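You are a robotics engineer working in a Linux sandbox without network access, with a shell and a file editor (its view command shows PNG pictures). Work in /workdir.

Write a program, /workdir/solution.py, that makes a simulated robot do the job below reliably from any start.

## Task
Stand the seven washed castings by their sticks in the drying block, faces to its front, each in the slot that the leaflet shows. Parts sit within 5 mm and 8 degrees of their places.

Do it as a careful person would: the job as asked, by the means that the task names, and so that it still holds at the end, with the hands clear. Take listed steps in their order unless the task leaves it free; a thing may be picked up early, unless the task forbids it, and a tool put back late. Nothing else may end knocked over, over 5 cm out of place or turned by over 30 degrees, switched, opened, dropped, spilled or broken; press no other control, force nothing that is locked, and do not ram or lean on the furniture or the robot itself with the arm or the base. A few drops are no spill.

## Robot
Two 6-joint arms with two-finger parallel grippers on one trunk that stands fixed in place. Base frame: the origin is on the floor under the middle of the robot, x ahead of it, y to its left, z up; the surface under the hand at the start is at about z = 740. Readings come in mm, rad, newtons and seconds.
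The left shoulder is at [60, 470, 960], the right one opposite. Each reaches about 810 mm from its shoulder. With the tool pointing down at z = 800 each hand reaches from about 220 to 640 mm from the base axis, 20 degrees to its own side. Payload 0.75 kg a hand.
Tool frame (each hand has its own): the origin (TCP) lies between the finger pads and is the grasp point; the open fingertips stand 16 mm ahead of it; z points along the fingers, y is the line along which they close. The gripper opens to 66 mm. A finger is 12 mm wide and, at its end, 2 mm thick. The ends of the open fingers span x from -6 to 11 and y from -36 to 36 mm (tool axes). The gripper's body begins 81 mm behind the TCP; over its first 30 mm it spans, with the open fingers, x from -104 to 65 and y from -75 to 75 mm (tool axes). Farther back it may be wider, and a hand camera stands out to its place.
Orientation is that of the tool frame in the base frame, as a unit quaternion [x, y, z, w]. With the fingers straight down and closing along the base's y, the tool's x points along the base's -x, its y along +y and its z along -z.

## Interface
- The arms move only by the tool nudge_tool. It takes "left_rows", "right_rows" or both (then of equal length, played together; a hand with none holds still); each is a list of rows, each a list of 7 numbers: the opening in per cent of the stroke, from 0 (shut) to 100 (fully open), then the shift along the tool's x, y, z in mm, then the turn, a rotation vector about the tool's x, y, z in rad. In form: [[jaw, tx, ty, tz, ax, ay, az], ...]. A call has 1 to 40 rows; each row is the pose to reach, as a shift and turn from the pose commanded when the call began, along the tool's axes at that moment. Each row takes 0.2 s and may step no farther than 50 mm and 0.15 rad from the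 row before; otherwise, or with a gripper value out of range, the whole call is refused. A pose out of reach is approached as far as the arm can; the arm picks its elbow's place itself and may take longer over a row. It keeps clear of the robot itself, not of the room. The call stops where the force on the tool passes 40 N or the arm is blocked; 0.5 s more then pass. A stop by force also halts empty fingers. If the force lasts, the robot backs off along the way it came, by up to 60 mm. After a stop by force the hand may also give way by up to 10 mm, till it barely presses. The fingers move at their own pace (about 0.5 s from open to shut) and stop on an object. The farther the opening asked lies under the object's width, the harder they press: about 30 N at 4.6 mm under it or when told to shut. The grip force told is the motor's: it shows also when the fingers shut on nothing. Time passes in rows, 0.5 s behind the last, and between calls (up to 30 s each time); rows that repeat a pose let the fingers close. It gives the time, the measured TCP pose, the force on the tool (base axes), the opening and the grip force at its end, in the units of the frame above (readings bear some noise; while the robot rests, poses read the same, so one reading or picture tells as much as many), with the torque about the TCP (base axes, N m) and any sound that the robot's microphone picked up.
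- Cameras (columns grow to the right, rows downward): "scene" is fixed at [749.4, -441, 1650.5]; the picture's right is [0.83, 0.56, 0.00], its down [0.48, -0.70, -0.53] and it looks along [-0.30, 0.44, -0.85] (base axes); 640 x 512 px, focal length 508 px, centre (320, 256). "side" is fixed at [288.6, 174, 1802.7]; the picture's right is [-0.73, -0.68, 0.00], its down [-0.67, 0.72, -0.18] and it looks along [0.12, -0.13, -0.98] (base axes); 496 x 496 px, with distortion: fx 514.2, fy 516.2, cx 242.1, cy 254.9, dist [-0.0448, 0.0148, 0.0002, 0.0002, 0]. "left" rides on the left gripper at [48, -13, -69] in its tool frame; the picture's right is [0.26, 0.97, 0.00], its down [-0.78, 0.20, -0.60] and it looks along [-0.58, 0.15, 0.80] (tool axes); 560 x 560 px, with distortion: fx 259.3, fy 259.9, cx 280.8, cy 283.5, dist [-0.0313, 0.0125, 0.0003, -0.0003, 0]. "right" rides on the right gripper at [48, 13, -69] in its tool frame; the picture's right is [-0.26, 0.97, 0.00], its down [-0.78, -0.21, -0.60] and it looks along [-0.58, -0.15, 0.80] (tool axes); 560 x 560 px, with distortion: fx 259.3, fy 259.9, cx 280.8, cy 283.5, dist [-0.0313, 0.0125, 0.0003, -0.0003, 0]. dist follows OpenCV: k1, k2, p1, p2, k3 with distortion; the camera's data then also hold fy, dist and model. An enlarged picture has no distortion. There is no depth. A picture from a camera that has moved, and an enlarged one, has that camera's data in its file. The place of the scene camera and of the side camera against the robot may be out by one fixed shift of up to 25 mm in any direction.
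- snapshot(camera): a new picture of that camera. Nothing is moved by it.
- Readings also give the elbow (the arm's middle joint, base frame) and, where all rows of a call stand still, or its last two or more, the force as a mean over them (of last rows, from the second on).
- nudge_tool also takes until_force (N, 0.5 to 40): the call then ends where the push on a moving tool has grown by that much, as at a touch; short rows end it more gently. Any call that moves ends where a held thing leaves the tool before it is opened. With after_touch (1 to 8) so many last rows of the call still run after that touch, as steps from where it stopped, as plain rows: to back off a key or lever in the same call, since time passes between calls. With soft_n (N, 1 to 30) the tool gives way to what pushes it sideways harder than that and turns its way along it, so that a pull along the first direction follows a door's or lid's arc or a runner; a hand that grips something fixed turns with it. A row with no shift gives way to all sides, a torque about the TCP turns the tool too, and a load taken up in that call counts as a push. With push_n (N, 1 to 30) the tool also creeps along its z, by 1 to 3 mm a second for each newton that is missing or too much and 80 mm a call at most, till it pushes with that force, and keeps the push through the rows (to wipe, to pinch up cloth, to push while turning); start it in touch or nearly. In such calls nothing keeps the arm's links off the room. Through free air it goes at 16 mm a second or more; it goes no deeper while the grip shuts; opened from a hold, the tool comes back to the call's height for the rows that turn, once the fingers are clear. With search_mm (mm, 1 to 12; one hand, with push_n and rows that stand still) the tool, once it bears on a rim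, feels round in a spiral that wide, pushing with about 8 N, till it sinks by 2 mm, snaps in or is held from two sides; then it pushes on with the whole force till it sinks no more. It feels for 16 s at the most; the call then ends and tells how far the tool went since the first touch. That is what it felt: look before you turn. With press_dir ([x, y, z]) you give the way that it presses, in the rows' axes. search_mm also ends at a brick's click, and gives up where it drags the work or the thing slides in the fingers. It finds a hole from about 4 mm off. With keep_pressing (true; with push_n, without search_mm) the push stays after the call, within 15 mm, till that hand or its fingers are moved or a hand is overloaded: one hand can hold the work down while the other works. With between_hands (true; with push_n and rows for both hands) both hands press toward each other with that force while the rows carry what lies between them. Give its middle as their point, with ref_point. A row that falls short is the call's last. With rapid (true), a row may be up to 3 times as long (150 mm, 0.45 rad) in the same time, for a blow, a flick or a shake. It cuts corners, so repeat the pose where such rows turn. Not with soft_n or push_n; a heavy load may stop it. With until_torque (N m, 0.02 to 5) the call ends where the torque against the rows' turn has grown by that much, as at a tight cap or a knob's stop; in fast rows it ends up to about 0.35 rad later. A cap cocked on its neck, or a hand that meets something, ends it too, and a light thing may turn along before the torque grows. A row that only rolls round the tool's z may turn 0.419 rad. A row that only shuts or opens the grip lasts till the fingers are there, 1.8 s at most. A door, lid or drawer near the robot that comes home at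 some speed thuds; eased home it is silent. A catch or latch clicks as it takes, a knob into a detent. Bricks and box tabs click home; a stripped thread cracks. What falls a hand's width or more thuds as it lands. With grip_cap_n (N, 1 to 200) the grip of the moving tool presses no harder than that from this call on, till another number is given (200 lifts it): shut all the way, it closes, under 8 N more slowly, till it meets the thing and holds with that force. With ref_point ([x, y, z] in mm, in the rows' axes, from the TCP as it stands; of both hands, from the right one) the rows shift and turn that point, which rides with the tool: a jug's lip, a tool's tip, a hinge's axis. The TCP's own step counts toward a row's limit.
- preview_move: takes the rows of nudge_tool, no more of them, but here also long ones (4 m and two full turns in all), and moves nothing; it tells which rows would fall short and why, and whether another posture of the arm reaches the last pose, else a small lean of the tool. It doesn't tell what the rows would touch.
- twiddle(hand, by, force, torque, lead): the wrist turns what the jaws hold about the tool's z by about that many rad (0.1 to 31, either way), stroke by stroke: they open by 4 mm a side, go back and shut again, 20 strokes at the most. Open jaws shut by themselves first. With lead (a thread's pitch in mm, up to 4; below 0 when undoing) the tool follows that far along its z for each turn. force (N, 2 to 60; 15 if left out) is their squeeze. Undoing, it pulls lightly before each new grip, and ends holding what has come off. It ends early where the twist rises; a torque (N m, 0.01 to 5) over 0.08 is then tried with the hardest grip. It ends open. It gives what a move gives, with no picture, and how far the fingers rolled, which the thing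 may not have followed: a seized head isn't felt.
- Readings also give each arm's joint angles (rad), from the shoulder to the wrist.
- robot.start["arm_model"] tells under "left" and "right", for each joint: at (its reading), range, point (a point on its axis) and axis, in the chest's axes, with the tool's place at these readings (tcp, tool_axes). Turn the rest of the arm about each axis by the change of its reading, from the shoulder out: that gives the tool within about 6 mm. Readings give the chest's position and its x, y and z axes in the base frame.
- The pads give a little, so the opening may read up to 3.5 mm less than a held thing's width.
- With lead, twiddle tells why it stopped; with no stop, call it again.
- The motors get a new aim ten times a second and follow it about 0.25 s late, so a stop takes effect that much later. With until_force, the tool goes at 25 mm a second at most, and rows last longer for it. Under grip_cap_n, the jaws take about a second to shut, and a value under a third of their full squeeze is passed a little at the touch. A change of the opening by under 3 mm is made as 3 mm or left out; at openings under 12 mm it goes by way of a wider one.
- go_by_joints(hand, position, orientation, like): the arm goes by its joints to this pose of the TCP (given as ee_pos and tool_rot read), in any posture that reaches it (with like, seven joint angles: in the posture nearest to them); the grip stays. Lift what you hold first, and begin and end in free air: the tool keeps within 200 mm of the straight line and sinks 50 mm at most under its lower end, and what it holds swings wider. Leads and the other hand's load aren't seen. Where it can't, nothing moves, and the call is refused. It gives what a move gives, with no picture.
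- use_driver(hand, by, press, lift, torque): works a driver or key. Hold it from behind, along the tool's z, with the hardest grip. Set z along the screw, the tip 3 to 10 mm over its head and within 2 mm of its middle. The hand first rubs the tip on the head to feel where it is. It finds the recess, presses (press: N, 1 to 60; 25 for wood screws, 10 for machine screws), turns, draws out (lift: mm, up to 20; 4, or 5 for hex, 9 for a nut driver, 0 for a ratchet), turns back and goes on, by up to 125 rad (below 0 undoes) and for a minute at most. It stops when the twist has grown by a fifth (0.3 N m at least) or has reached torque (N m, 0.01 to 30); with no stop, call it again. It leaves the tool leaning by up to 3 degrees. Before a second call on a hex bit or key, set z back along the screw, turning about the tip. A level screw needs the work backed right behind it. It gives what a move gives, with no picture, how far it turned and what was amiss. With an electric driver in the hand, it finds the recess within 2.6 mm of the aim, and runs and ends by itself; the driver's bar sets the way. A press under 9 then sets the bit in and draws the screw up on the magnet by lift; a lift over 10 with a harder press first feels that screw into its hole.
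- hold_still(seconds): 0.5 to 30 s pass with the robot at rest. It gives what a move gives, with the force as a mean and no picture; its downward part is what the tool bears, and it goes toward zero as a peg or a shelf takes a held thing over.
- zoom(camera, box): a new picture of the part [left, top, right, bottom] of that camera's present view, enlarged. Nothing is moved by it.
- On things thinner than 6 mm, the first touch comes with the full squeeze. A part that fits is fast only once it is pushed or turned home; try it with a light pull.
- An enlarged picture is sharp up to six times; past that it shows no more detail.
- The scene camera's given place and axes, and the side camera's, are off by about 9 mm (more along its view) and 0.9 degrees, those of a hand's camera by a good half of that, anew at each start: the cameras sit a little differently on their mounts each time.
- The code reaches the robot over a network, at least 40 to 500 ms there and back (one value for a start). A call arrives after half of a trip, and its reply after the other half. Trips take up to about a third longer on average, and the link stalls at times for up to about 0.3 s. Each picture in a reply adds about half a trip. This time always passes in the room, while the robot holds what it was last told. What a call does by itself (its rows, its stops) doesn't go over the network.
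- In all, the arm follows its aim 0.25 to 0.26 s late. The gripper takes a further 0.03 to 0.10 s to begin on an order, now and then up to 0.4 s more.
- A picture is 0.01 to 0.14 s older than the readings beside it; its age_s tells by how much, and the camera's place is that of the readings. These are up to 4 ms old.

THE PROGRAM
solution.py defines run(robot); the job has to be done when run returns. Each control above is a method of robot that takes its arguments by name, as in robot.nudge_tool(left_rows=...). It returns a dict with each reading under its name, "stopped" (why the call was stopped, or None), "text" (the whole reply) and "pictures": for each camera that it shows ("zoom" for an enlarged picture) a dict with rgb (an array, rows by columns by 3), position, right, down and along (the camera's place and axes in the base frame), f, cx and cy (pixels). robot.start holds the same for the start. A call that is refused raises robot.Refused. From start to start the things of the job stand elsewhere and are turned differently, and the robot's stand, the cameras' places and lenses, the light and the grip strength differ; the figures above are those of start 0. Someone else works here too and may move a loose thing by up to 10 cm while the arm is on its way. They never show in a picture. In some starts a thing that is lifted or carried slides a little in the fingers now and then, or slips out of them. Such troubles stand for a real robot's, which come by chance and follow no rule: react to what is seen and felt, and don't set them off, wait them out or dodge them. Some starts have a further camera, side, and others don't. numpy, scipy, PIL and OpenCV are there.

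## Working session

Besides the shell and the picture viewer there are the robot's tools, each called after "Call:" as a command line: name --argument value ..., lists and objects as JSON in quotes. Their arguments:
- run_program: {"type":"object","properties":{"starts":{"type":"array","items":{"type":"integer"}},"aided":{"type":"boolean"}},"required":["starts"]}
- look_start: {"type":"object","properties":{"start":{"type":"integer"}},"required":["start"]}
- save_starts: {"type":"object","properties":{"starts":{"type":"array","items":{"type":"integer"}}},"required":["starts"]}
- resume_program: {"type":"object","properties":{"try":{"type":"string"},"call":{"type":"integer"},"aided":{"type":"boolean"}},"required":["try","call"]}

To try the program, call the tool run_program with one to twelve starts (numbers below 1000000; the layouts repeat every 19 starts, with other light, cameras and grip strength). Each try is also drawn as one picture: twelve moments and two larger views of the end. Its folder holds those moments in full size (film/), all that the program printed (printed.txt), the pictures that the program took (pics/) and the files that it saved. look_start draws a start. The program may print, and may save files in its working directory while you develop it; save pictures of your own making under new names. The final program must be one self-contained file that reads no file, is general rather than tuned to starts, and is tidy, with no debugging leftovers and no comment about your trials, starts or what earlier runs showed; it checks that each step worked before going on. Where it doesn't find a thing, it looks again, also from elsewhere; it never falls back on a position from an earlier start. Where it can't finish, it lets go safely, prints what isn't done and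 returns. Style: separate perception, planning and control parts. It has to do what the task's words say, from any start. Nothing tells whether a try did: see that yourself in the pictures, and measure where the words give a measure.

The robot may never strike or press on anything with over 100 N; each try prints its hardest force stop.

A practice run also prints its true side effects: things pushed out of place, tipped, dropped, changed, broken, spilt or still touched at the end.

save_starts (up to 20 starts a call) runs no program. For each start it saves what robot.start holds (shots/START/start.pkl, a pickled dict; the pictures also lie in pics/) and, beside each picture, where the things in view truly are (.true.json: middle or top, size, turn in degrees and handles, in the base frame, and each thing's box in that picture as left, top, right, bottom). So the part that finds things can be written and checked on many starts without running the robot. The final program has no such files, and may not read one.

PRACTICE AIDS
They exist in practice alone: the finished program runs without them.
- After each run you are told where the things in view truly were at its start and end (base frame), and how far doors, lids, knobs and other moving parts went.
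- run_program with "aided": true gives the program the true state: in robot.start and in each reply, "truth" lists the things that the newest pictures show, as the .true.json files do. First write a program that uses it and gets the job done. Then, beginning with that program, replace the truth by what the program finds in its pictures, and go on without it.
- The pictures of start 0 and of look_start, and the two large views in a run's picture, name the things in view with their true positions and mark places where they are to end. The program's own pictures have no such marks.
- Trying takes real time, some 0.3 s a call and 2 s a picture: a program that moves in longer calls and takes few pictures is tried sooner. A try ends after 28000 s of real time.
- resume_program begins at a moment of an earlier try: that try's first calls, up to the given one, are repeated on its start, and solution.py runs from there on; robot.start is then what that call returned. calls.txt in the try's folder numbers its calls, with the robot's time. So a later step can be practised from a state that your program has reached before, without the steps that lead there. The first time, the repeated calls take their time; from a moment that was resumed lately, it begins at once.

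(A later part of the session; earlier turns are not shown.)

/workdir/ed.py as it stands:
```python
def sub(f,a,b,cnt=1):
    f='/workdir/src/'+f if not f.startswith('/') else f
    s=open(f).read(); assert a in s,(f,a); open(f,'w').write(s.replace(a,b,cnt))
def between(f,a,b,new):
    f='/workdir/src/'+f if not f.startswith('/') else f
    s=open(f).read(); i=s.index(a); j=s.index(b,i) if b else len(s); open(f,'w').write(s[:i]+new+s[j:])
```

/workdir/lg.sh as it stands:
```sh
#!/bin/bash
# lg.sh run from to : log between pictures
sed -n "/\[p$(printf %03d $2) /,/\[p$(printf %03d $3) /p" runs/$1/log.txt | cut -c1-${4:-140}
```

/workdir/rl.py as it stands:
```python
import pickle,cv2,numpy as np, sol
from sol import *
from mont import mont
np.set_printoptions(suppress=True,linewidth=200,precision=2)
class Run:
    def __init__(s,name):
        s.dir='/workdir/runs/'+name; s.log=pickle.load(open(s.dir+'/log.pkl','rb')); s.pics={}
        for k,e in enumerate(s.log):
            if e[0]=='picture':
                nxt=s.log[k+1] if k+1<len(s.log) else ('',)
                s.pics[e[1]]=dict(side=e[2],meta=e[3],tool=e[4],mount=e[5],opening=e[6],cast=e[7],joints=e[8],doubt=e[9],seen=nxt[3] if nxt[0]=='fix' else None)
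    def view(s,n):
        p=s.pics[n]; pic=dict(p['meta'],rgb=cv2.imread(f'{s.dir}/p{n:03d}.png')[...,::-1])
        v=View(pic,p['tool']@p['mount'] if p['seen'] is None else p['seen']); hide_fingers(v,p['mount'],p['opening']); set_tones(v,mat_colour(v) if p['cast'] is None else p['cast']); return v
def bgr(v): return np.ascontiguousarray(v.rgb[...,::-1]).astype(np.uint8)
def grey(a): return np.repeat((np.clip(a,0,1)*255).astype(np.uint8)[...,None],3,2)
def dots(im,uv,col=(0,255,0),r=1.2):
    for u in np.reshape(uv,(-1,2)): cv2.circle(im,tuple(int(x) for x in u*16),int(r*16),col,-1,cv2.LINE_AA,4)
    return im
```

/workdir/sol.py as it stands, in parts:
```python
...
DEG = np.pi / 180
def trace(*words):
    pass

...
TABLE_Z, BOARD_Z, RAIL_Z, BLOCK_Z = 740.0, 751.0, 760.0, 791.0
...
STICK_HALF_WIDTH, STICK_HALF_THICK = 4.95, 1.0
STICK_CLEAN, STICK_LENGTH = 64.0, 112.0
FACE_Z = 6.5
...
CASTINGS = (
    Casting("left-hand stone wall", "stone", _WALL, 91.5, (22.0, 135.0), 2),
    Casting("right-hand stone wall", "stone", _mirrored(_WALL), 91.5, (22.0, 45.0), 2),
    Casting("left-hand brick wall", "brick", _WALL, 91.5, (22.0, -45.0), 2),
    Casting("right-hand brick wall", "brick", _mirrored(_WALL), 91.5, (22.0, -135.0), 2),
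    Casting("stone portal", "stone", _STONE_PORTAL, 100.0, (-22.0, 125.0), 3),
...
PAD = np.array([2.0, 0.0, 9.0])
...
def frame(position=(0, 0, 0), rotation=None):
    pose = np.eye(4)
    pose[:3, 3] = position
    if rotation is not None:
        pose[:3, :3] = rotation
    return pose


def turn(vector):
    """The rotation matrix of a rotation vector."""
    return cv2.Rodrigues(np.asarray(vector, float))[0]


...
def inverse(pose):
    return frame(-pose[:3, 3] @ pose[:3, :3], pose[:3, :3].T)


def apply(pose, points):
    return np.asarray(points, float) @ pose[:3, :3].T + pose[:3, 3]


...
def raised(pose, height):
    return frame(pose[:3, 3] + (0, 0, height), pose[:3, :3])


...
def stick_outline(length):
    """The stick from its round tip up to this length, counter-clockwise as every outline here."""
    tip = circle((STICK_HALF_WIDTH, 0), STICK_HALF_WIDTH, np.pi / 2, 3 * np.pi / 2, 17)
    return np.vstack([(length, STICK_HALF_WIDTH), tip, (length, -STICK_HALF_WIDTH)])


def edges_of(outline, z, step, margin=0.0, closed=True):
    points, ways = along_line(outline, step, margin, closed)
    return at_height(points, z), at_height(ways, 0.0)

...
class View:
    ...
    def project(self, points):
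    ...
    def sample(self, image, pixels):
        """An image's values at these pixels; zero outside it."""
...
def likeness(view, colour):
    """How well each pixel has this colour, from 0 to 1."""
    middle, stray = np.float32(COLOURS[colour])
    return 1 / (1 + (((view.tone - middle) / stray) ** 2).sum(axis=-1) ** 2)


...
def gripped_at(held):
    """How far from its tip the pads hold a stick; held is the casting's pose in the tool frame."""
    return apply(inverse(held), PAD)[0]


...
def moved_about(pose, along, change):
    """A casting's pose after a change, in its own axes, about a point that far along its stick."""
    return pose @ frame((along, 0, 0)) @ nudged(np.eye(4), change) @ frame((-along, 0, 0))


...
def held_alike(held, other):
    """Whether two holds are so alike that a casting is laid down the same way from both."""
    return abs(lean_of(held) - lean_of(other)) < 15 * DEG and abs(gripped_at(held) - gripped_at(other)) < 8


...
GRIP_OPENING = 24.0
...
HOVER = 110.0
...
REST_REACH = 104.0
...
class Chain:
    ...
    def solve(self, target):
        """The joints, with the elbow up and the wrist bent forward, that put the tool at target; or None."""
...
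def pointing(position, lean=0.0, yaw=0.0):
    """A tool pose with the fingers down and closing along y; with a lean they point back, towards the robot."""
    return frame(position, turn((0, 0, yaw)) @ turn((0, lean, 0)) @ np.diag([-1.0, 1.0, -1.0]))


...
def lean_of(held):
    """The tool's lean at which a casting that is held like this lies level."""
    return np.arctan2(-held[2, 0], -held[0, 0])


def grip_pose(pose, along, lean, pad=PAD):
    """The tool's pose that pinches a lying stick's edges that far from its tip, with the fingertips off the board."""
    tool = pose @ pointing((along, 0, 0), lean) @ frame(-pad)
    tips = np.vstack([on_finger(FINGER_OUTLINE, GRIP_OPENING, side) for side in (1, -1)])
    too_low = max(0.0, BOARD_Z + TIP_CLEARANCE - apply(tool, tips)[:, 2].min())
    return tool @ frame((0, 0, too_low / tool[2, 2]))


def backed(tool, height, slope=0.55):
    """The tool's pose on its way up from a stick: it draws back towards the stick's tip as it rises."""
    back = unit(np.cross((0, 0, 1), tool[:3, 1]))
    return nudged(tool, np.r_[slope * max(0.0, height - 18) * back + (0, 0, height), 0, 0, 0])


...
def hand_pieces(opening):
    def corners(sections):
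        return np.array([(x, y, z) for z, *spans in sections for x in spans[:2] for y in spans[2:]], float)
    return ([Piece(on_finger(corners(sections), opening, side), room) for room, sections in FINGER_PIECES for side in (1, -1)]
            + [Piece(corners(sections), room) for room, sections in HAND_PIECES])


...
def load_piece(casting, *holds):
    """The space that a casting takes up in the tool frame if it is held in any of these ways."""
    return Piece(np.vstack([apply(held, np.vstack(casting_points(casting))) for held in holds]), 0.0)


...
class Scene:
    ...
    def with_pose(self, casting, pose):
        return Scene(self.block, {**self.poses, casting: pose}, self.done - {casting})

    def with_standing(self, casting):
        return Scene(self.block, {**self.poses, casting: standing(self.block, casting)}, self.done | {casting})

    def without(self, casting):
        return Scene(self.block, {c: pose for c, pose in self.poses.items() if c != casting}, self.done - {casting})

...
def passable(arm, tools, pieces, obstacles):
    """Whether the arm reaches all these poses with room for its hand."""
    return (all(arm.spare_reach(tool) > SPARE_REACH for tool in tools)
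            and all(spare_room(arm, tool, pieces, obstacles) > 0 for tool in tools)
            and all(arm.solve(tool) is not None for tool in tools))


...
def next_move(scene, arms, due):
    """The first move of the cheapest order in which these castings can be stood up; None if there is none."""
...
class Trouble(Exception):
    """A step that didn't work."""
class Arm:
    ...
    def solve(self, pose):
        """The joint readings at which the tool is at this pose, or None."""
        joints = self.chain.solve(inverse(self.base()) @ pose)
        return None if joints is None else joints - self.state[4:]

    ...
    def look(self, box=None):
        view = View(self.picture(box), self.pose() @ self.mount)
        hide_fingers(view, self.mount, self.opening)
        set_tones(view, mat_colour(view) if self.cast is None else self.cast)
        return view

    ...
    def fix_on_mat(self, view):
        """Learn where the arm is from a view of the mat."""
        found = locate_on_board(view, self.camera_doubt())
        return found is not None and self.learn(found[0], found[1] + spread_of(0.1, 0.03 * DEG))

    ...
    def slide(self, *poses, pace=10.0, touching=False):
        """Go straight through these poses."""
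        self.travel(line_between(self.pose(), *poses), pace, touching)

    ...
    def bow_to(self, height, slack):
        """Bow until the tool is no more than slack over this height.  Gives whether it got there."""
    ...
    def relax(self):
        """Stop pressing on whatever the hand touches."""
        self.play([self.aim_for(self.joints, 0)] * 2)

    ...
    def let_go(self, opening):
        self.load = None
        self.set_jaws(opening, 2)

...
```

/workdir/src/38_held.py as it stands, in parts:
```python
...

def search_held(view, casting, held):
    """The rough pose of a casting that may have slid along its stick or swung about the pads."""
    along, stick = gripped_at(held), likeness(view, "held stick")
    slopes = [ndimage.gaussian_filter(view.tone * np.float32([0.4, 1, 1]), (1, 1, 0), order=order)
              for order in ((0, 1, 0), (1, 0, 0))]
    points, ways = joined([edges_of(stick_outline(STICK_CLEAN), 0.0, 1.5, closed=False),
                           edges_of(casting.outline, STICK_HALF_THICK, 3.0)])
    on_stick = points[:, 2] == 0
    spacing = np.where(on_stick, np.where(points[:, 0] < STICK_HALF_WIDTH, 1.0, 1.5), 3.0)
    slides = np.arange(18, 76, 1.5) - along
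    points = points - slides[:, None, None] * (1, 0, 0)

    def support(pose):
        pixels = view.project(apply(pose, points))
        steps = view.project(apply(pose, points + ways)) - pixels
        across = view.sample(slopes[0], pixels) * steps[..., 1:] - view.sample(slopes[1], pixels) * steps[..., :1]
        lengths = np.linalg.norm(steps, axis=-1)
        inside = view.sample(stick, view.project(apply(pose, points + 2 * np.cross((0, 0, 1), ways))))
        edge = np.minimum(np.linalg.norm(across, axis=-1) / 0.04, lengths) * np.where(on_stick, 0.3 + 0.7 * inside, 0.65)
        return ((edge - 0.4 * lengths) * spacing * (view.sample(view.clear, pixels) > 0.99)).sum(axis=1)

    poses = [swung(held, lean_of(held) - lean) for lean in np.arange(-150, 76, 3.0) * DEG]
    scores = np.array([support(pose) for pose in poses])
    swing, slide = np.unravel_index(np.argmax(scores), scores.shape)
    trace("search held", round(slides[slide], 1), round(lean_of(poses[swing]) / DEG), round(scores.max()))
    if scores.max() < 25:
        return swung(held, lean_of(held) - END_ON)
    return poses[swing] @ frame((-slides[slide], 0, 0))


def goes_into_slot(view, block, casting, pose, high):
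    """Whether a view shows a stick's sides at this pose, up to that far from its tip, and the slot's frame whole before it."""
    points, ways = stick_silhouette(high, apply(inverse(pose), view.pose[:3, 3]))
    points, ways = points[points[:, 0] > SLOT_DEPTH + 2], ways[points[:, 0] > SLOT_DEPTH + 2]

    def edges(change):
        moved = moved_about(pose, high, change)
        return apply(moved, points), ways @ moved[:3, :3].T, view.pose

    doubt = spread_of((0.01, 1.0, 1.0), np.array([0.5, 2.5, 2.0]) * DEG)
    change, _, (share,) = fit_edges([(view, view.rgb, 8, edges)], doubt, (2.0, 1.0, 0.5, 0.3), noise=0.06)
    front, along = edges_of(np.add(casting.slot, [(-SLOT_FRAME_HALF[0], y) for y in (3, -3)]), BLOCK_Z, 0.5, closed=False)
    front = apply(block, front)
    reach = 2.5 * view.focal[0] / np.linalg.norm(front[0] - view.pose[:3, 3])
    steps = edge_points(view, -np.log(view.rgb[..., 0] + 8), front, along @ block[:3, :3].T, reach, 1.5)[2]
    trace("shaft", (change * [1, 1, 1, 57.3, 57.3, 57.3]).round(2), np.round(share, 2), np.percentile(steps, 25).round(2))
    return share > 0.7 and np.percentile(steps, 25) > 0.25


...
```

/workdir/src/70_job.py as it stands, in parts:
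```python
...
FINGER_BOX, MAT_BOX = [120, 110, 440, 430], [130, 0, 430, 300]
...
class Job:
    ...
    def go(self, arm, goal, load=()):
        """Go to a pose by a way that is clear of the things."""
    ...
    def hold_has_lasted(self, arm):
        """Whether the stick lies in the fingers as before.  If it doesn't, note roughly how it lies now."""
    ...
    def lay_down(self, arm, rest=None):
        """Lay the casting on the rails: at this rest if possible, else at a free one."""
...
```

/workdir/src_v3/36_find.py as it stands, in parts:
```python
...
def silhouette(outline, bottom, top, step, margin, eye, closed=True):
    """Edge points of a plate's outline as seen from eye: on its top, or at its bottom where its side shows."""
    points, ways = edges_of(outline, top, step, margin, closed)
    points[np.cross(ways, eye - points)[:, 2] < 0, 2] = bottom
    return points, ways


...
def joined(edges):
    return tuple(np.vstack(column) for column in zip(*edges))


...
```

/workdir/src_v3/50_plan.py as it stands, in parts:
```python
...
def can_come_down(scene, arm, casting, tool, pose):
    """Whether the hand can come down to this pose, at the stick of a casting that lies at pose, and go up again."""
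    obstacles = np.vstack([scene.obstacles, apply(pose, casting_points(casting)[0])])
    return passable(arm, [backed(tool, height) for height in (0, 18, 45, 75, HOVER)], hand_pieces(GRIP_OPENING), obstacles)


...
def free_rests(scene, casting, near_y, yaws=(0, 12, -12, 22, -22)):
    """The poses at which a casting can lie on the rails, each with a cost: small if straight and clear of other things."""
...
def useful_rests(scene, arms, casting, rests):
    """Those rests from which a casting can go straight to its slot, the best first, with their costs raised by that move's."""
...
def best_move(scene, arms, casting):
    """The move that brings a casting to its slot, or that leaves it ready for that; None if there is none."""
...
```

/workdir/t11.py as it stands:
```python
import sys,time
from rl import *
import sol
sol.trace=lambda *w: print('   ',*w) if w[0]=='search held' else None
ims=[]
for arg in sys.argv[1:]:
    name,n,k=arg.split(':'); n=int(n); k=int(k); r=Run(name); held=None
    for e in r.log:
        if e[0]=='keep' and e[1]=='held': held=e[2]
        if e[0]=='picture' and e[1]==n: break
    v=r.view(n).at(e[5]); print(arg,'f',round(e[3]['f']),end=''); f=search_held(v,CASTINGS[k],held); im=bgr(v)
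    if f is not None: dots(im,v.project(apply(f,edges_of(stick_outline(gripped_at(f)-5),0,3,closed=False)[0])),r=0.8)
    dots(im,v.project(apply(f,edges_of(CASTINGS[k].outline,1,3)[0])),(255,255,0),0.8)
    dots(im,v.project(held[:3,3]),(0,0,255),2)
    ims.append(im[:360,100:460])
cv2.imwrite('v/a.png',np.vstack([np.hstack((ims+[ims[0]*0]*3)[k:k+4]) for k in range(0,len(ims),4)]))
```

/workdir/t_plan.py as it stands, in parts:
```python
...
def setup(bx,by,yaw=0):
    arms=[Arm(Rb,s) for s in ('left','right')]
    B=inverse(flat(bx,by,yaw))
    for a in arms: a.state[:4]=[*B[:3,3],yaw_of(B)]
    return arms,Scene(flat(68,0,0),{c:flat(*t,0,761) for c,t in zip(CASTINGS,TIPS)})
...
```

```bash
cd /workdir && cp -r src src_v4 && cat > /tmp/e.py <<'E'
from ed import *
between('50_plan.py','def way_down(','def best_move(','''def lowering(rest, held, lean, first_lean):
    """The tool's poses that lay a held casting on a rest, and end with this lean.

    A casting that hangs down touches with its far end first, at first_lean; the hand then lowers the stick about that end.
    """
    along, swing = gripped_at(held), min(0.0, lean_of(held) - lean)
    tilt = max(0.0, first_lean - lean_of(held))
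    return [grip_pose(moved_about(rest, REST_REACH + 8, np.r_[0, 0, 0, 0, share * tilt, 0]), along, lean + share * swing,
                      apply(held, (along, 0, 0))) for share in np.linspace(1.2, 0, 2 + int(tilt / (8 * DEG)))]


def way_down(scene, arms, arm, casting, held, rest=None):
    """Where an arm can lay down a casting that it holds like this, and the tool's poses on the way; or None."""
    rests = sorted(free_rests(scene, casting, arm.pose()[1, 3], yaws=(0,)), key=lambda rated: rated[0])
    choices = itertools.chain([] if rest is None else [(0, rest)], useful_rests(scene, arms, casting, rests), rests)
    level = np.clip(lean_of(held), -30 * DEG, 30 * DEG)
    for (_, pose), tilt, short in itertools.product(choices, (0, -10, 10, -20, 20), (0, 3, 7)):
        lean = level + tilt * DEG
        for steepest in (45, 65, 80):
            way = lowering(raised(pose, short), held, lean, min(lean, lean_of(held) + steepest * DEG))
            if not can_come_down(scene, arm, casting, way[-1], pose):
                break
            if passable(arm, [raised(way[0], 40), *way], hand_pieces(GRIP_OPENING), scene.obstacles):
                return pose, way
    return None


''')
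between('70_job.py','    def lay_down(','    # ---- standing it up','''    def lay_down(self, arm, rest=None):
        """Lay the casting on the rails: at this rest if possible, else at a free one."""
        for _ in range(3):
            casting, held = arm.load
            found = way_down(self.scene, self.arms, arm, casting, held, rest)
            if found is None:
                raise Trouble(f"there is no place to lay the {casting.name} down")
            rest, way = found
            trace("lay down", rest[:3, 3], lean_of(held) / DEG, [round(lean_of(inverse(tool)) / DEG) for tool in way], way[-1][:3, 3])
            load = load_piece(casting, held)
            arm.slide(raised(arm.pose(), max(0.0, RAIL_Z + 40 - apply(arm.pose(), load.corners)[:, 2].min())), pace=15)
            self.go(arm, backed(way[0], max(40.0, HOVER + way[-1][2, 3] - way[0][2, 3]), 0.3), [load])
            if self.hold_has_lasted(arm) or held_alike(held, arm.load[1]):
                break
        arm.fix_on_mat(arm.look(MAT_BOX))
        arm.slide(raised(way[0], 30), pace=12)
        arm.slide(*(raised(tool, 3) for tool in way), pace=6, touching=True)
        arm.bow_to(way[-1][2, 3] - 0.3, 1.0)
        arm.relax()
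        arm.let_go(GRIP_OPENING)
        self.scene = self.scene.with_pose(casting, rest)
        arm.slide(backed(way[-1], 18), backed(way[-1], HOVER), pace=15)

''')
E
PYTHONPATH=. python /tmp/e.py && python build.py && cat t_plan.py | head -60
```

```text
from rl import *
import time,sys,json
st=pickle.load(open('shots/0/start.pkl','rb'))
class Rb: start=st
TIPS=[(-113,-85),(-57,-405),(-113,125),(-113,20),(-57,395),(-57,265),(-57,-277)]
def setup(bx,by,yaw=0):
    arms=[Arm(Rb,s) for s in ('left','right')]
    B=inverse(flat(bx,by,yaw))
    for a in arms: a.state[:4]=[*B[:3,3],yaw_of(B)]
    return arms,Scene(flat(68,0,0),{c:flat(*t,0,761) for c,t in zip(CASTINGS,TIPS)})
def sim(bx,by,yaw=0):
    arms,sc=setup(bx,by,yaw)
    out=[];t=time.time()
    while sc.due() and len(out)<14:
        g=next_move(sc,arms)
        if g is None: out.append('STUCK'); break
        k=CASTINGS.index(g.casting); o=f'{k}{g.arm.side[0]}{g.lean/DEG:.0f}/{g.along}'
        if g.rest is not None:
            r=g.rest; sc=sc.with_pose(g.casting,r); o+=f'>{r[1,3]:.0f}@{yaw_of(r)/DEG:.0f}'
        else: sc=sc.with_standing(g.casting)
        out.append(o)
    print(bx,by,f'{time.time()-t:.1f}s',' '.join(out),flush=True)
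if __name__=='__main__':
  for b in ((425,-5),(425,-55),(375,-55),(375,-5),(425,45),(375,45),(475,-4),(376,-106),(425,-105),(475,45),(475,-55)): sim(*b)
```

```bash
cd /workdir && cat > t17.py <<'E'
from t_plan import *
from multiprocessing import Pool
import collections
def hold(along,lean,off=0): return frame(PAD)@inverse(pointing((along,0,off),lean*DEG))
def cases(b):
    arms,sc=setup(*b); out=[]
    while len(sc.done)<7:
        left=[c for c in CASTINGS if c not in sc.done]; g=next_move(sc,arms,[c for c in left if c.step==left[0].step])
        if g is None: break
        out.append((b,sc,CASTINGS.index(g.casting),g.arm.side,backed(g.tool(sc.poses[g.casting]),HOVER,0.15)))
        sc=sc.with_pose(g.casting,g.rest) if g.rest is not None else sc.with_standing(g.casting)
    return out
def test(case):
    b,sc,k,side,tool=case; arms,_=setup(*b); arm=arms[side=='right']; j=arm.solve(tool)
    if j is None: return []
    arm.joints=j; c=CASTINGS[k]; sc=sc.without(c); res=[]
    for lean,along in itertools.product((-140,-105,-60,-35,10),(14,22,35,50,66)):
        t=time.time(); f=way_down(sc,arms,arm,c,hold(along,lean))
        res.append((b,k,side,lean,along,f and (round(f[0][1,3]),round(lean_of(inverse(f[1][0]))/DEG),round(lean_of(inverse(f[1][-1]))/DEG),round(f[1][-1][2,3])),time.time()-t))
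    return res
if __name__=='__main__':
    with Pool() as p:
        cs=sum(p.map(cases,[(425,-5),(375,-55),(425,45),(475,-4),(376,-106),(475,-55)]),[])
        R=sum(p.map(test,cs),[])
    pickle.dump(R,open('v/R.pkl','wb'))
    bad=collections.Counter((r[3],r[4]) for r in R if r[5] is None); print(len(cs),sorted(bad.items())); print('time',max(r[6] for r in R),np.mean([r[6] for r in R]))
    print(collections.Counter((r[0],r[1],r[2]) for r in R if r[5] is None))
E
nproc; time python t17.py
```

```text
2
59 [((-140, 14), 12), ((-140, 22), 1), ((-140, 35), 1), ((-140, 50), 1), ((-140, 66), 2), ((10, 14), 1), ((10, 22), 1), ((10, 35), 1), ((10, 50), 1), ((10, 66), 1)]
time 11.665240287780762 0.46378412440671757
Counter({((475, -4), 0, 'left'): 5, ((475, -55), 1, 'right'): 5, ((375, -55), 2, 'right'): 2, ((376, -106), 2, 'right'): 2, ((425, -5), 1, 'right'): 1, ((375, -55), 3, 'right'): 1, ((375, -55), 1, 'right'): 1, ((375, -55), 0, 'right'): 1, ((375, -55), 0, 'left'): 1, ((376, -106), 0, 'right'): 1, ((376, -106), 3, 'right'): 1, ((376, -106), 1, 'right'): 1})
real	6m30.037s
user	12m8.196s
sys	0m0.414s
```

```bash
cd /workdir && python - <<'E'
import pickle,collections
R=pickle.load(open('v/R.pkl','rb'))
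for lean in (-140,-105,-60,-35):
    print(lean,collections.Counter((r[5][1],r[5][2],'side' if abs(r[5][0])>330 else 'in') for r in R if r[3]==lean and r[5]).most_common(12))
print(collections.Counter((r[4],r[5][3]) for r in R if r[3]==-105 and r[5]).most_common(20))
E
```

```text
-140 [((-66, -30, 'in'), 127), ((-80, -50, 'in'), 40), ((-84, -30, 'in'), 29), ((-66, -30, 'side'), 22), ((-70, -10, 'in'), 22), ((-64, -40, 'side'), 20), ((-68, -20, 'in'), 11), ((-62, -50, 'in'), 4), ((-64, -40, 'in'), 3)]
-105 [((-66, -30, 'in'), 109), ((-26, -20, 'side'), 34), ((-62, -50, 'in'), 33), ((-28, -10, 'side'), 23), ((-42, -30, 'in'), 20), ((-42, -30, 'side'), 17), ((-40, -40, 'side'), 10), ((-70, -10, 'in'), 10), ((-66, -30, 'side'), 10), ((-46, -10, 'in'), 9), ((-64, -40, 'in'), 7), ((-28, -10, 'in'), 5)]
-60 [((-30, -30, 'in'), 123), ((-50, -50, 'in'), 33), ((-16, -10, 'side'), 27), ((-20, -20, 'side'), 27), ((-16, -10, 'in'), 26), ((-30, -30, 'side'), 23), ((-40, -40, 'side'), 21), ((-40, -40, 'in'), 10), ((-20, -20, 'in'), 5)]
-35 [((-30, -30, 'in'), 126), ((-50, -50, 'in'), 33), ((-10, -10, 'side'), 27), ((-20, -20, 'side'), 27), ((-10, -10, 'in'), 26), ((-30, -30, 'side'), 25), ((-40, -40, 'side'), 19), ((-40, -40, 'in'), 7), ((-20, -20, 'in'), 5)]
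[((35, 771), 57), ((66, 771), 56), ((50, 771), 52), ((14, 777), 47), ((22, 777), 36), ((22, 775), 22), ((14, 775), 11), ((50, 777), 5), ((66, 777), 3), ((35, 772), 2), ((50, 776), 1), ((50, 773), 1), ((14, 776), 1), ((22, 776), 1)]
```

```bash
cd /workdir && cat > /tmp/e.py <<'E'
from ed import *
between('50_plan.py','    level = np.clip(lean_of(held), -30','def best_move(','''    level = np.clip(lean_of(held), -30 * DEG, 30 * DEG)
    for steepest, (_, pose), tilt, short in itertools.product((55, 80), choices, (0, -10, 10, -20, 20, -35), (0, 3, 7)):
        lean = level + tilt * DEG
        way = lowering(raised(pose, short), held, lean, min(lean, lean_of(held) + steepest * DEG))
        if (passable(arm, [*way[::-1], raised(way[0], 40)], hand_pieces(GRIP_OPENING), scene.obstacles)
                and can_come_down(scene, arm, casting, way[-1], pose)):
            return pose, way
    return None


''')
sub('36_find.py','''    """Edge points of a plate's outline as seen from eye: on its top, or at its bottom where its side shows."""
    points, ways = edges_of(outline, top, step, margin, closed)
    points[np.cross(ways, eye - points)[:, 2] < 0, 2] = bottom
''','''    """Edge points of a plate's outline as seen from eye: on its nearer face, or on the other where its side shows."""
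    near, far = (top, bottom) if eye[2] > (top + bottom) / 2 else (bottom, top)
    points, ways = edges_of(outline, near, step, margin, closed)
    points[np.cross(ways, eye - points)[:, 2] < 0, 2] = far
''')
between('38_held.py','def search_held(','def goes_into_slot(','''def search_held(view, casting, held):
    """The rough pose of a casting that may have slid between the pads or swung about them."""
    stick = likeness(view, "held stick")

    def hold(lean, along, aside):
        return frame(PAD) @ inverse(pointing((along, 0, aside), lean))

    def support(slopes, lean, shifts):
        pose = hold(lean, 0, 0)
        eye = apply(inverse(pose), view.pose[:3, 3]) + shifts.mean(axis=0)
        shaft = silhouette(stick_outline(STICK_CLEAN), -STICK_HALF_THICK, STICK_HALF_THICK, 2.0, 0.0, eye, closed=False)
        points, ways = joined([shaft, silhouette(casting.outline, STICK_HALF_THICK, FACE_Z, 4.0, 0.0, eye)])
        on_stick, points = np.arange(len(points)) < len(shaft[0]), points - shifts[:, None]
        spacing = np.where(on_stick, np.where(np.abs(ways[:, 0]) < 0.999, 1.0, 2.0), 4.0)
        pixels = view.project(apply(pose, points))
        steps = view.project(apply(pose, points + ways)) - pixels
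        across = view.sample(slopes[0], pixels) * steps[..., 1:] - view.sample(slopes[1], pixels) * steps[..., :1]
        lengths = np.linalg.norm(steps, axis=-1)
        inside = view.sample(stick, view.project(apply(pose, points + 2 * np.cross((0, 0, 1), ways))))
        edge = np.minimum(np.linalg.norm(across, axis=-1), lengths) * np.where(on_stick, 0.3 + 0.7 * inside, 0.8)
        return ((edge - 0.4 * lengths) * spacing * (view.sample(view.clear, pixels) > 0.99)).sum(axis=1)

    def best(blur, leans, alongs, asides):
        slopes = [ndimage.gaussian_filter(view.tone * np.float32([0.4, 1, 1]), (blur, blur, 0), order=order) * np.hypot(blur, 1.2) / 0.07
                  for order in ((0, 1, 0), (1, 0, 0))]
        shifts = np.array([(along, 0, aside) for along in alongs for aside in asides])
        scores = np.array([support(slopes, lean, shifts) for lean in leans])
        lean, shift = np.unravel_index(np.argmax(scores), scores.shape)
        trace("search held", round(leans[lean] / DEG), shifts[shift, ::2], round(scores.max()))
        return scores.max(), leans[lean], *shifts[shift, ::2]

    _, lean, along, aside = best(1.6, np.arange(-160, 60, 2.0) * DEG, np.arange(6, 76, 2.0), np.arange(-6, 7, 2.0))
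    score, *found = best(1.0, lean + np.arange(-4, 4.1, 0.7) * DEG, along + np.arange(-3, 3.1, 0.75), aside + np.arange(-2, 2.1, 0.5))
    return hold(*found)


''')
E
PYTHONPATH=. python /tmp/e.py && python build.py && time python t11.py 018_start103:103:6 018_start103:105:6 018_start106:125:4 018_start106:127:4 015_start10:87:3 017_start9:670:1 018_start106:78:1 018_start105:76:3
```

```text
018_start103:103:6 f 259    search held -104 [18.  0.] 135
    search held -105 [17.25 -1.5 ] 112
018_start103:105:6 f 259    search held -102 [10.  0.] 104
    search held -102 [11.5  1.5] 70
018_start106:125:4 f 259    search held -78 [6. 6.] 47
    search held -76 [4.5 8. ] 46
018_start106:127:4 f 259    search held -66 [6. 6.] 34
    search held -66 [3.  5.5] 30
015_start10:87:3 f 259    search held -30 [46.  0.] 158
    search held -29 [47.5 -1. ] 168
017_start9:670:1 f 259    search held -56 [74. -4.] 53
    search held -56 [74.75 -3.5 ] 55
018_start106:78:1 f 259    search held 28 [62.  2.] 165
    search held 25 [59.75  2.  ] 168
018_start105:76:3 f 259    search held -54 [30.  0.] 3
    search held -54 [30.75  0.  ] 1
real	0m11.203s
user	0m11.218s
sys	0m0.101s
```

View /workdir/v/a.png

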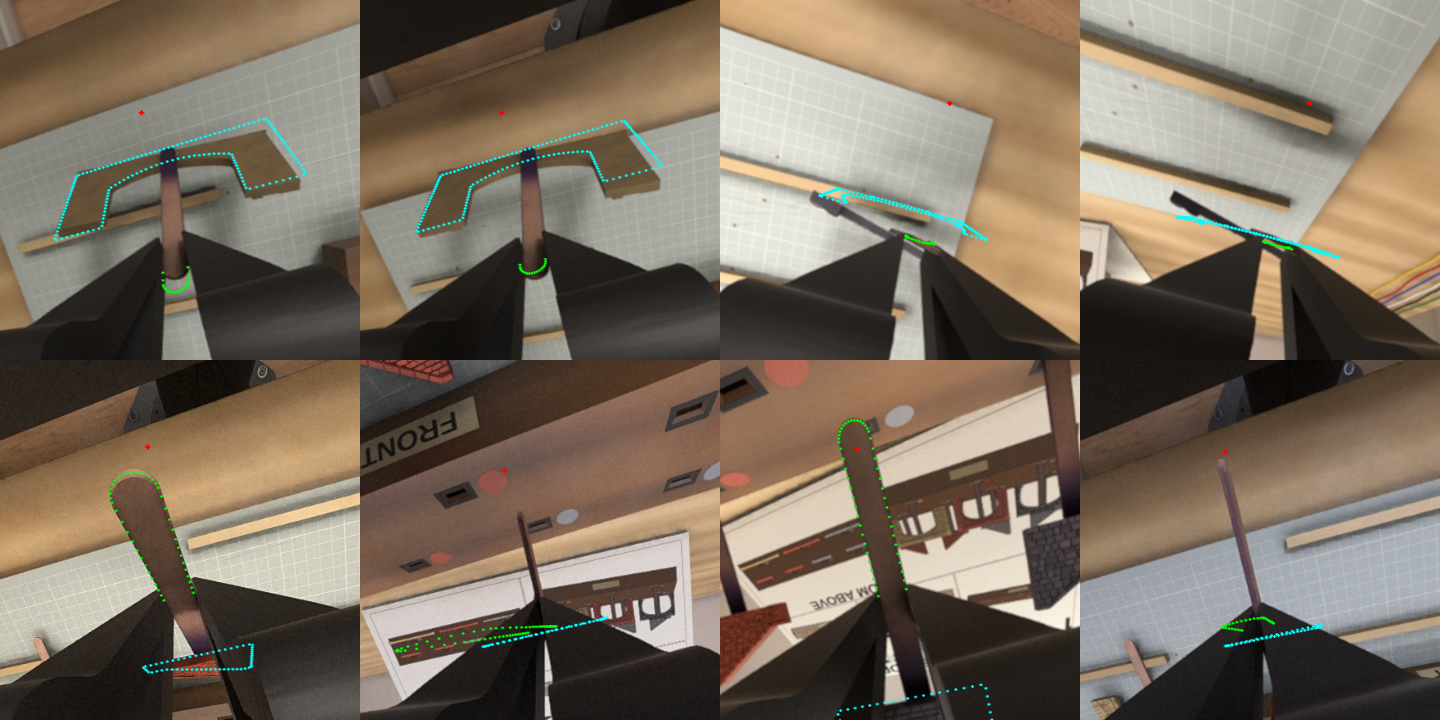

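```bash
cd /workdir && cat > /tmp/e.py <<'E'
from ed import *
between('38_held.py','def search_held(','def goes_into_slot(','''def hold(lean, roll, along, aside):
    """A casting's pose in the tool frame: swung and rolled so, and gripped that far along and beside its stick."""
    return frame(PAD) @ inverse(frame((along, 0, aside), turn((-roll, 0, 0))) @ pointing((0, 0, 0), lean))


def search_held(view, casting, rolls):
    """The rough pose of a casting that may have slid or swung in the fingers, rolled by about one of these angles."""
    stick = likeness(view, "held stick")

    def support(slopes, pose, shifts):
        eye = apply(inverse(pose), view.pose[:3, 3]) + shifts.mean(axis=0)
        shaft = silhouette(stick_outline(STICK_CLEAN), -STICK_HALF_THICK, STICK_HALF_THICK, 2.0, 0.0, eye, closed=False)
        points, ways = joined([shaft, silhouette(casting.outline, STICK_HALF_THICK, FACE_Z, 4.0, 0.0, eye)])
        on_stick, points = np.arange(len(points)) < len(shaft[0]), points - shifts[:, None]
        spacing = np.where(on_stick, np.where(np.abs(ways[:, 0]) < 0.999, 1.0, 2.0), 4.0)
        pixels = view.project(apply(pose, points))
        steps = view.project(apply(pose, points + ways)) - pixels
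        across = view.sample(slopes[0], pixels) * steps[..., 1:] - view.sample(slopes[1], pixels) * steps[..., :1]
        lengths = np.linalg.norm(steps, axis=-1)
        inside = view.sample(stick, view.project(apply(pose, points + np.cross((0, 0, 2), ways) * (1, 1, 0) - points * (0, 0, 1))))
        edge = np.minimum(np.linalg.norm(across, axis=-1), lengths) * np.where(on_stick, 0.3 + 0.7 * inside, 0.8)
        return ((edge - 0.4 * lengths) * spacing * (view.sample(view.clear, pixels) > 0.99)).sum(axis=1)

    def best(blur, leans, rolls, alongs, asides):
        slopes = [ndimage.gaussian_filter(view.tone * np.float32([0.4, 1, 1]), (blur, blur, 0), order=order) * np.hypot(blur, 1.2) / 0.07
                  for order in ((0, 1, 0), (1, 0, 0))]
        turns = list(itertools.product(leans, rolls))
        shifts = np.array([(along, 0, aside) for along in alongs for aside in asides])
        scores = np.array([support(slopes, hold(*angles, 0, 0), shifts) for angles in turns])
        angles, shift = np.unravel_index(np.argmax(scores), scores.shape)
        trace("search held", np.round(np.array(turns[angles]) / DEG), shifts[shift, ::2], round(scores.max()))
        return scores.max(), (*turns[angles], *shifts[shift, ::2])

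    _, rough = best(1.6, np.arange(-160, 60, 2.0) * DEG, rolls, np.arange(6, 76, 2.0), np.arange(-6, 9, 2.0))
    score, found = best(1.0, *(value + reach * np.linspace(-1, 1, 7) for value, reach in zip(rough, (2.5 * DEG, 6 * DEG, 3, 1.5))))
    return hold(*found)


''')
sub('/workdir/t11.py','f=search_held(v,CASTINGS[k],held)','f=search_held(v,CASTINGS[k],np.array((-12,0,12) if e[6]>5 else (-90,90))*DEG)')
E
PYTHONPATH=. python /tmp/e.py && python build.py && time python t11.py 018_start103:103:6 018_start103:105:6 018_start106:125:4 018_start106:127:4 015_start10:87:3 017_start9:670:1 018_start106:78:1 018_start105:76:3
```

```text
018_start103:103:6 f 259    search held [-104.    0.] [18.  0.] 135
    search held [-102.    4.] [15.   0.5] 209
018_start103:105:6 f 259    search held [-102.    0.] [10.  0.] 104
    search held [-102.    4.] [10. -1.] 270
018_start106:125:4 f 259    search held [-72.  12.] [6. 2.] 66
    search held [-73.  14.] [5.  0.5] 58
018_start106:127:4 f 259    search held [-66.  12.] [20.  8.] 90
    search held [-66.  14.] [23.   6.5] 92
015_start10:87:3 f 259    search held [-30. -12.] [46.  2.] 160
    search held [-30.  -6.] [47.   0.5] 167
017_start9:670:1 f 259    search held [-72.  90.] [ 8. -6.] 44
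    search held [-73.  94.] [10.  -6.5] 42
018_start106:78:1 f 259    search held [22. 12.] [58.  2.] 170
    search held [22. 10.] [58.  2.] 175
018_start105:76:3 f 259    search held [44. 90.] [64. -2.] 54
    search held [42. 84.] [61.  -1.5] 73
real	0m30.097s
user	0m30.166s
sys	0m0.104s
```

View /workdir/v/a.png

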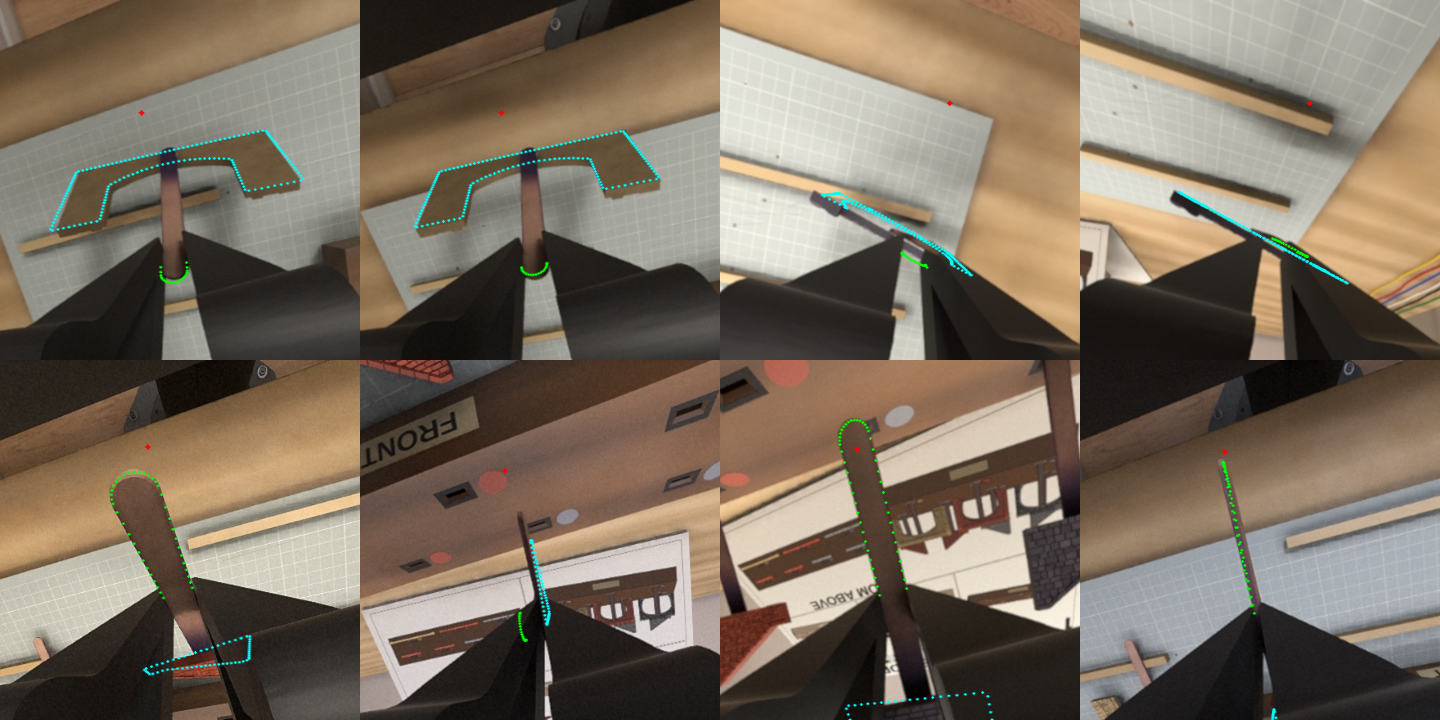

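```bash
cd /workdir && ls shots/0 shots/0/pics; python -c "
import json;d=json.load(open('shots/0/pics/000_left.true.json'));print(json.dumps(d)[:1500])"; cat exp2.py | head -60; ./lg.sh 018_start105 68 75 170
```

```text
shots/0:
pics
start.pkl

shots/0/pics:
000_left.json
000_left.png
000_left.true.json
000_right.json
000_right.png
000_right.true.json
000_scene.json
000_scene.png
000_scene.true.json
000_side.json
000_side.png
000_side.true.json
{"time_s": 0.0, "things": [{"name": "drying block", "centre": [493.0, -5.0, 771.0], "size": [360.0, 80.0, 40.0], "yaw": -90.0, "tilt": 0, "foot_top_z": [751.0, 791.0], "box": [-3, 164, 239, 288]}, {"name": "washed stone portal", "centre": [429.0, 390.0, 764.0], "size": [93.0, 121.0, 9.0], "yaw": -90.0, "tilt": 0, "foot_top_z": [760.0, 769.0], "box": [346, 209, 424, 284]}, {"name": "washed brick portal", "centre": [426.0, 260.0, 764.0], "size": [103.0, 115.0, 8.0], "yaw": -90.0, "tilt": 0, "foot_top_z": [760.0, 768.0], "box": [257, 181, 344, 273]}, {"name": "washed bridge face", "centre": [426.0, -282.0, 764.0], "size": [126.0, 115.0, 8.0], "yaw": -90.0, "tilt": 0, "foot_top_z": [760.0, 768.0]}, {"name": "washed left-hand stone wall", "centre": [377.0, -87.0, 764.0], "size": [56.0, 129.0, 9.0], "yaw": -90.0, "tilt": 0, "foot_top_z": [760.0, 769.0], "box": [-5, 46, 44, 161]}, {"name": "washed right-hand stone wall", "centre": [433.0, -413.0, 764.0], "size": [56.0, 129.0, 9.0], "yaw": -90.0, "tilt": 0, "foot_top_z": [760.0, 769.0]}, {"name": "washed left-hand brick wall", "centre": [377.0, 123.0, 764.0], "size": [56.0, 129.0, 9.0], "yaw": -90.0, "tilt": 0, "foot_top_z": [760.0, 769.0], "box": [176, 91, 227, 208]}, {"name": "washed right-hand brick wall", "centre": [377.0, 12.0, 764.0], "size": [56.0, 129.0, 9.0], "yaw": -90.0, "tilt":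 0, "foot_top_z": [760.0, 769.0], "box": [79, 57, 135, 195]}, {"name": "long work board", "centre": [425.0, -5.0, 750.0], "size": [900.0, 230.0, 20


_insert = Job.insert
def _trials(self, arm):
    casting, held = arm.load
    tool = lambda *stage: standing(self.scene.block, casting, *stage) @ inverse(arm.load[1])
    self.go(arm, tool(*SLOT_LOOKS[0]), [load_piece(casting, held)])
    self.fix_on_block(arm, arm.look())
    k = CASTINGS.index(casting)
    for n, (dx, dy) in enumerate([(0, 0), (1.3, 0), (-1.3, 0), (0, 2), (0, -2), (1, 1.5), (-1, -1.5)]):
        arm.slide(tool(18), tool(9), pace=8)
        held = arm.load[1]
        marks = apply(self.scene.block, at_height([np.add(casting.slot, (-9, -12)), np.add(dot_of(casting), (-9, 9))], BLOCK_Z))
        view = arm.look(arm.box_around(np.vstack([marks, apply(arm.pose() @ held, [(gripped_at(held) - 8, 0, 0)])])))
        seen = fit_held(view.at(arm.mount), held, SWING_DOUBT)
        if seen is None or not self.fix_on_block(arm, view): break
        trace("PIVOT", round((lean_of(seen) - lean_of(held)) / DEG, 1))
        arm.load = casting, seen
        bias = (1.5, 3.0)[(n + k) % 2]
        trace("TRIAL", k, arm.side, dx, dy, bias)
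        ok = self.sink(arm, casting, seen, -dx, dy, 11.0, bias)
        trace("RESULT", ok)
        arm.slide(raised(arm.pose(), BLOCK_Z + 16 - apply(arm.pose(), held[:3, 3])[2]), pace=5, touching=True)
    _insert(self, arm)
Job.insert = _trials
  [p068 right f=259 tcp [ -56.9 -109.4  782.8]]
learn right [ 0.63  0.19 -0.1  -0.02  0.01 -0.01] 1 [0.92 0.41 0.2  0.13 0.47 0.07]
fit casting [-113.6 -108.2  761. ] [-0.   0.  -1.2] [array([0.83, 0.62]), array([0.7, 0.4])]
  t=335.0 right tcp [ -57.  -110.2  771.7] o 23.8 F [-4.0, -4.4, 2.6] e [-2  9  9 -2  3 -5]  
      miss [-2  3 -3  0  4 -1] turn [  2  17  -1   0 -12  -1]
  t=336.2 right tcp [ -58.8 -114.1  777.7] o 23.8 F [5.2, 6.3, -3.3] e [-7 45 -1  3 -4 -8]  
      miss [-7 -5  1  3  5 -4] turn [  9 -15  15 -14   6  14]
  t=338.0 right tcp [ -55.8 -107.6  771.7] o 23.8 F [-3.0, -5.7, 1.8] e [-2 11  6 -6  7  2]  
      miss [  0   3 -13  -1   6   5] turn [  0  17 -11   9 -16  -8]
pick miss [-1.72 -1.89 -2.4 ] [-0.06  0.17  0.14]
  t=339.0 right tcp [ -55.2 -106.8  770.6] o 23.8 F [-3.2, -2.3, 0.8] e [-2  9  4 -7  2  2]  
  t=340.0 right tcp [ -54.2 -105.5  770.2] o 23.8 F [0.5, -0.2, 1.3] e [-3  8  0 -4 -2  0]  
bow to 0.9
  t=341.4 right tcp [ -54.7 -105.4  770.3] o 8.6 F [-1.6, -3.7, 4.5] e [-2  8  1 -2 -1  4]  
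  [p069 right f=663 tcp [ -54.4 -105.6  770.8]]
held [-1.05  0.26 -0.    0.01  0.   -1.7  -0.37] [0.86 0.62]
  t=343.6 right tcp [ -54.9 -106.2  787.2] o 8.6 F [2.4, 3.0, -2.6] e [-3 50  4  1 -3 -6]  
      miss [ 0  3  0 -1  2  1] turn [  1 -22   0  -2  20   8]
  t=346.0 right tcp [ -55.9 -106.4  879.1] o 8.6 F [-0.8, -0.5, -2.5] e [-1 49 13 -2 -2  1]  
      miss [ 1  1  4 -2  2  8] turn [  0 -48 -42  -1  83  29]
  [p070 right f=644 tcp [ -55.5 -106.6  879.2]]
held [-0.01 -0.17  0.    0.09  0.21  0.55 -0.36] [0.94 0.69]
  t=352.0 right tcp [  26.  -132.   882.3] o 8.6 F [1.3, 1.2, 1.7] e [-3  5 -8 10 -7 -9]  
      miss [ 2 -3 -7 -1 -1 -8] turn [  11   43   27 -179   76  160]
  [p071 right f=644 tcp [  25.3 -132.1  881.3]]
held [-0.   -0.07  0.    0.02  0.34  0.9  -0.37] [0.97 0.64]
  [p072 right f=259 tcp [  25.3 -132.2  881.3]]
block marks [-2.09 -0.1   7.4 ] 1.0521158
block shares [0.87 0.94 0.93]
learn right [ 3.57  0.63  3.46 -0.23 -0.19 -0.48] 3 [0.27 0.54 0.36 0.09 0.14 0.17]
  t=355.5 right tcp [  79.6 -134.1  861.8] o 8.6 F [-2.2, -3.7, 2.1] e [ 3  1 19  2 -1  3]  
      miss [ 2 -6  7 -8 -4  9] turn [-14  32 -15 -22 -10  21]
  [p073 right f=534 tcp [  79.3 -134.   860.8]]
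held [-0.   -0.13  0.    0.11  0.07  0.85 -0.38] [1.   0.64]
block marks [-1.7   1.46  1.31] 1.4736342
block shares [1. 1. 1.]
learn right [ 0.02  0.7   0.28 -0.01  0.09 -0.15] 0 [0.31 1.   0.51 0.27 0.22 0.49]
  t=357.0 right tcp [  77.8 -130.2  859. ] o 8.6 F [-2.9, -3.9, 0.9] e [-1 10  8  7  3 -1]  
      miss [ 2  3 -8  4  3 -1] turn [  2   2  -3  12 -10  -7]
  t=358.8 right tcp [  83.9 -133.8  854.7] o 8.6 F [-2.5, -5.5, 0.7] e [  0   3  14   4 -12  -5]  
      miss [-3  1 -2 -1 -5 -5] turn [ -8  14  -4 -15   9  19]
slot miss [1.16 0.14] 3.8 [ 0.1  -0.11 -0.16]
  t=360.0 right tcp [  78.  -131.   857.4] o 8.6 F [2.5, 4.5, -3.3] e [-6 45 -4 -1 -7  3]  
      miss [-2  0  2 -7 -9  4] turn [ 10 -20  14  15  -9 -17]
  t=361.8 right tcp [  83.4 -133.7  855.2] o 8.6 F [-2.3, -3.8, 1.4] e [ 0  5 15  0 -7 -1]  
      miss [ 0  2 -2 -4  3  2] turn [ -4  16 -11  -6  19  15]
slot miss [0.95 0.15] 4.3 [-0.01  0.24  0.04]
  t=363.6 right tcp [  77.1 -132.3  857.4] o 8.6 F [2.7, 4.7, -3.1] e [-2 49 -5  0  5  6]  
      miss [ 3  4 -1 -1  9  4] turn [  6 -18  12  15 -14 -20]
  t=365.4 right tcp [  81.6 -133.   855.9] o 8.6 F [-2.5, -4.6, 2.2] e [ 3  2 15  7 -8 -8]  
      miss [ 3 -3 -1  6  0 -6] turn [ -8  12  -9 -11   4  15]
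slot miss [-1.33  0.62] 4.9 [ 0.05 -0.12 -0.07]
  t=366.6 right tcp [  75.8 -131.3  858.7] o 8.6 F [2.6, 4.7, -3.4] e [ 3 48 -7  8 11  1]  
      miss [ 6  0 -2  8  9 -4] turn [  4 -16  13   8 -14 -15]
  t=368.4 right tcp [  83.3 -135.1  853.6] o 8.6 F [-2.7, -4.7, 2.0] e [ 1  7 15  3 -4  1]  
      miss [-1  4  0 -3  4  7] turn [-11  15  -9 -18   4  21]
slot miss [ 1.05 -0.86] 2.7 [-0.03  0.15  0.3 ]
  t=370.2 right tcp [  77.3 -130.8  857.7] o 8.6 F [3.4, 3.6, -2.8] e [-4 46 -3  1 -2  3]  
      miss [ -1  -2   3  -5 -10   0] turn [  7 -19  10  14 -15 -24]
  t=371.9 right tcp [  82.3 -133.   855.7] o 8.6 F [-2.5, -4.7, 2.2] e [  3   5  11  11  -8 -11]  
      miss [  2  -1  -4   7   0 -10] turn [ -5  17 -13  -7  20  18]
slot miss [-0.62  0.56] 4.7 [ 0.14 -0.12 -0.01]
  t=373.1 right tcp [  76.5 -132.5  858.9] o 8.6 F [2.7, 5.0, -3.0] e [-2 43  0  5  3  3]  
      miss [ 2 -4  4  3  2  1] turn [  5 -18  16   7 -14 -12]
  t=374.9 right tcp [  82.5 -133.8  854.6] o 8.6 F [-1.9, -4.3, 1.7] e [ 4  7 13  2 -5  0]  
      miss [ 1  2  1 -7  3  8] turn [ -7  19 -13 -14  10  18]
slot miss [0.16 0.31] 3.7 [-0.1   0.25 -0.02]
  t=375.9 right tcp [  82.2 -135.6  849.2] o 8.6 F [-1.6, -4.4, 4.0] e [ 4  3 12  4  2  4]  
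bow 1.2 [ 0.32 -1.1  -1.69]
  t=378.7 right tcp [  83.6 -134.6  847.7] o 1.0 F [0.8, 0.3, 3.9] e [-2  5  2 -9 -2  6]  
sink 5.0 [-0.73 -1.31] [ 2.17  0.68 -3.13] [-0.31  0.61 -0.27]
  t=381.5 right tcp [  81.5 -135.3  847.8] o 1.0 F [2.6, 1.2, 6.7] e [ -1   1  -1 -15   4   4]  
sink 7.5 [-3.63 -3.3 ] [ 0.74  0.05 -2.99] [-0.32  1.2  -0.41]
  t=384.3 right tcp [  81.  -136.   847.4] o 1.0 F [1.1, 0.9, 12.2] e [ -2   0  -2 -23   7   9]  
sink 10.0 [-5.1  -4.66] [ 0.64 -0.4  -3.28] [-0.49  1.63 -0.52]
  t=385.3 right tcp [  81.  -136.2  847.6] o 1.0 F [-0.6, -0.9, -0.5] e [ 1 25  5  8  0 -2]  
EVENT stall
  t=387.5 right tcp [  81.6 -136.3  864.3] o 1.0 F [1.6, 3.0, -2.6] e [-1 49 -5  9  0 -7]  
      miss [ -1   5  -4   5  -1 -10] turn [  0 -23   3  15  -2 -25]
  t=389.6 right tcp [  81.7 -133.   861. ] o 1.0 F [-1.6, -3.0, 1.4] e [ 0  9  5  6  1 -1]  
      miss [ 0  2 -8  1 -1  1] turn [ 0 17 -6  1 -2  5]
  [p074 right f=534 tcp [  81.4 -132.9  860.3]]
held [-0.    1.63 -0.    0.01  0.24 -0.66 -0.12] [0.17 0.31]
EVENT the right-hand brick wall has moved in the fingers
  t=392.2 right tcp [  82.3 -132.2  892.6] o 1.0 F [1.2, 2.6, -3.6] e [-1 45  3  1 -3  1]  
      miss [-1  1 -2 -4 -1 -2] turn [  0 -29  -1  22   0 -37]
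  t=394.2 right tcp [  53.7 -132.4  917.9] o 1.0 F [3.0, 5.4, -1.6] e [-4 45 -3 -2 -3  7]  
      miss [-2  3 -2 -7  2  4] turn [ 41 -58  37  41  32 -24]
  t=400.5 right tcp [ -70.5 -133.2  899.6] o 1.0 F [-3.8, -4.3, -0.2] e [ 5 10  6 -4  1  4]  
      miss [ 2  2 -1 -1  2  1] turn [-33  45 -49 140 116 -62]
  [p075 right f=644 tcp [ -70.1 -133.3  899.8]]
```

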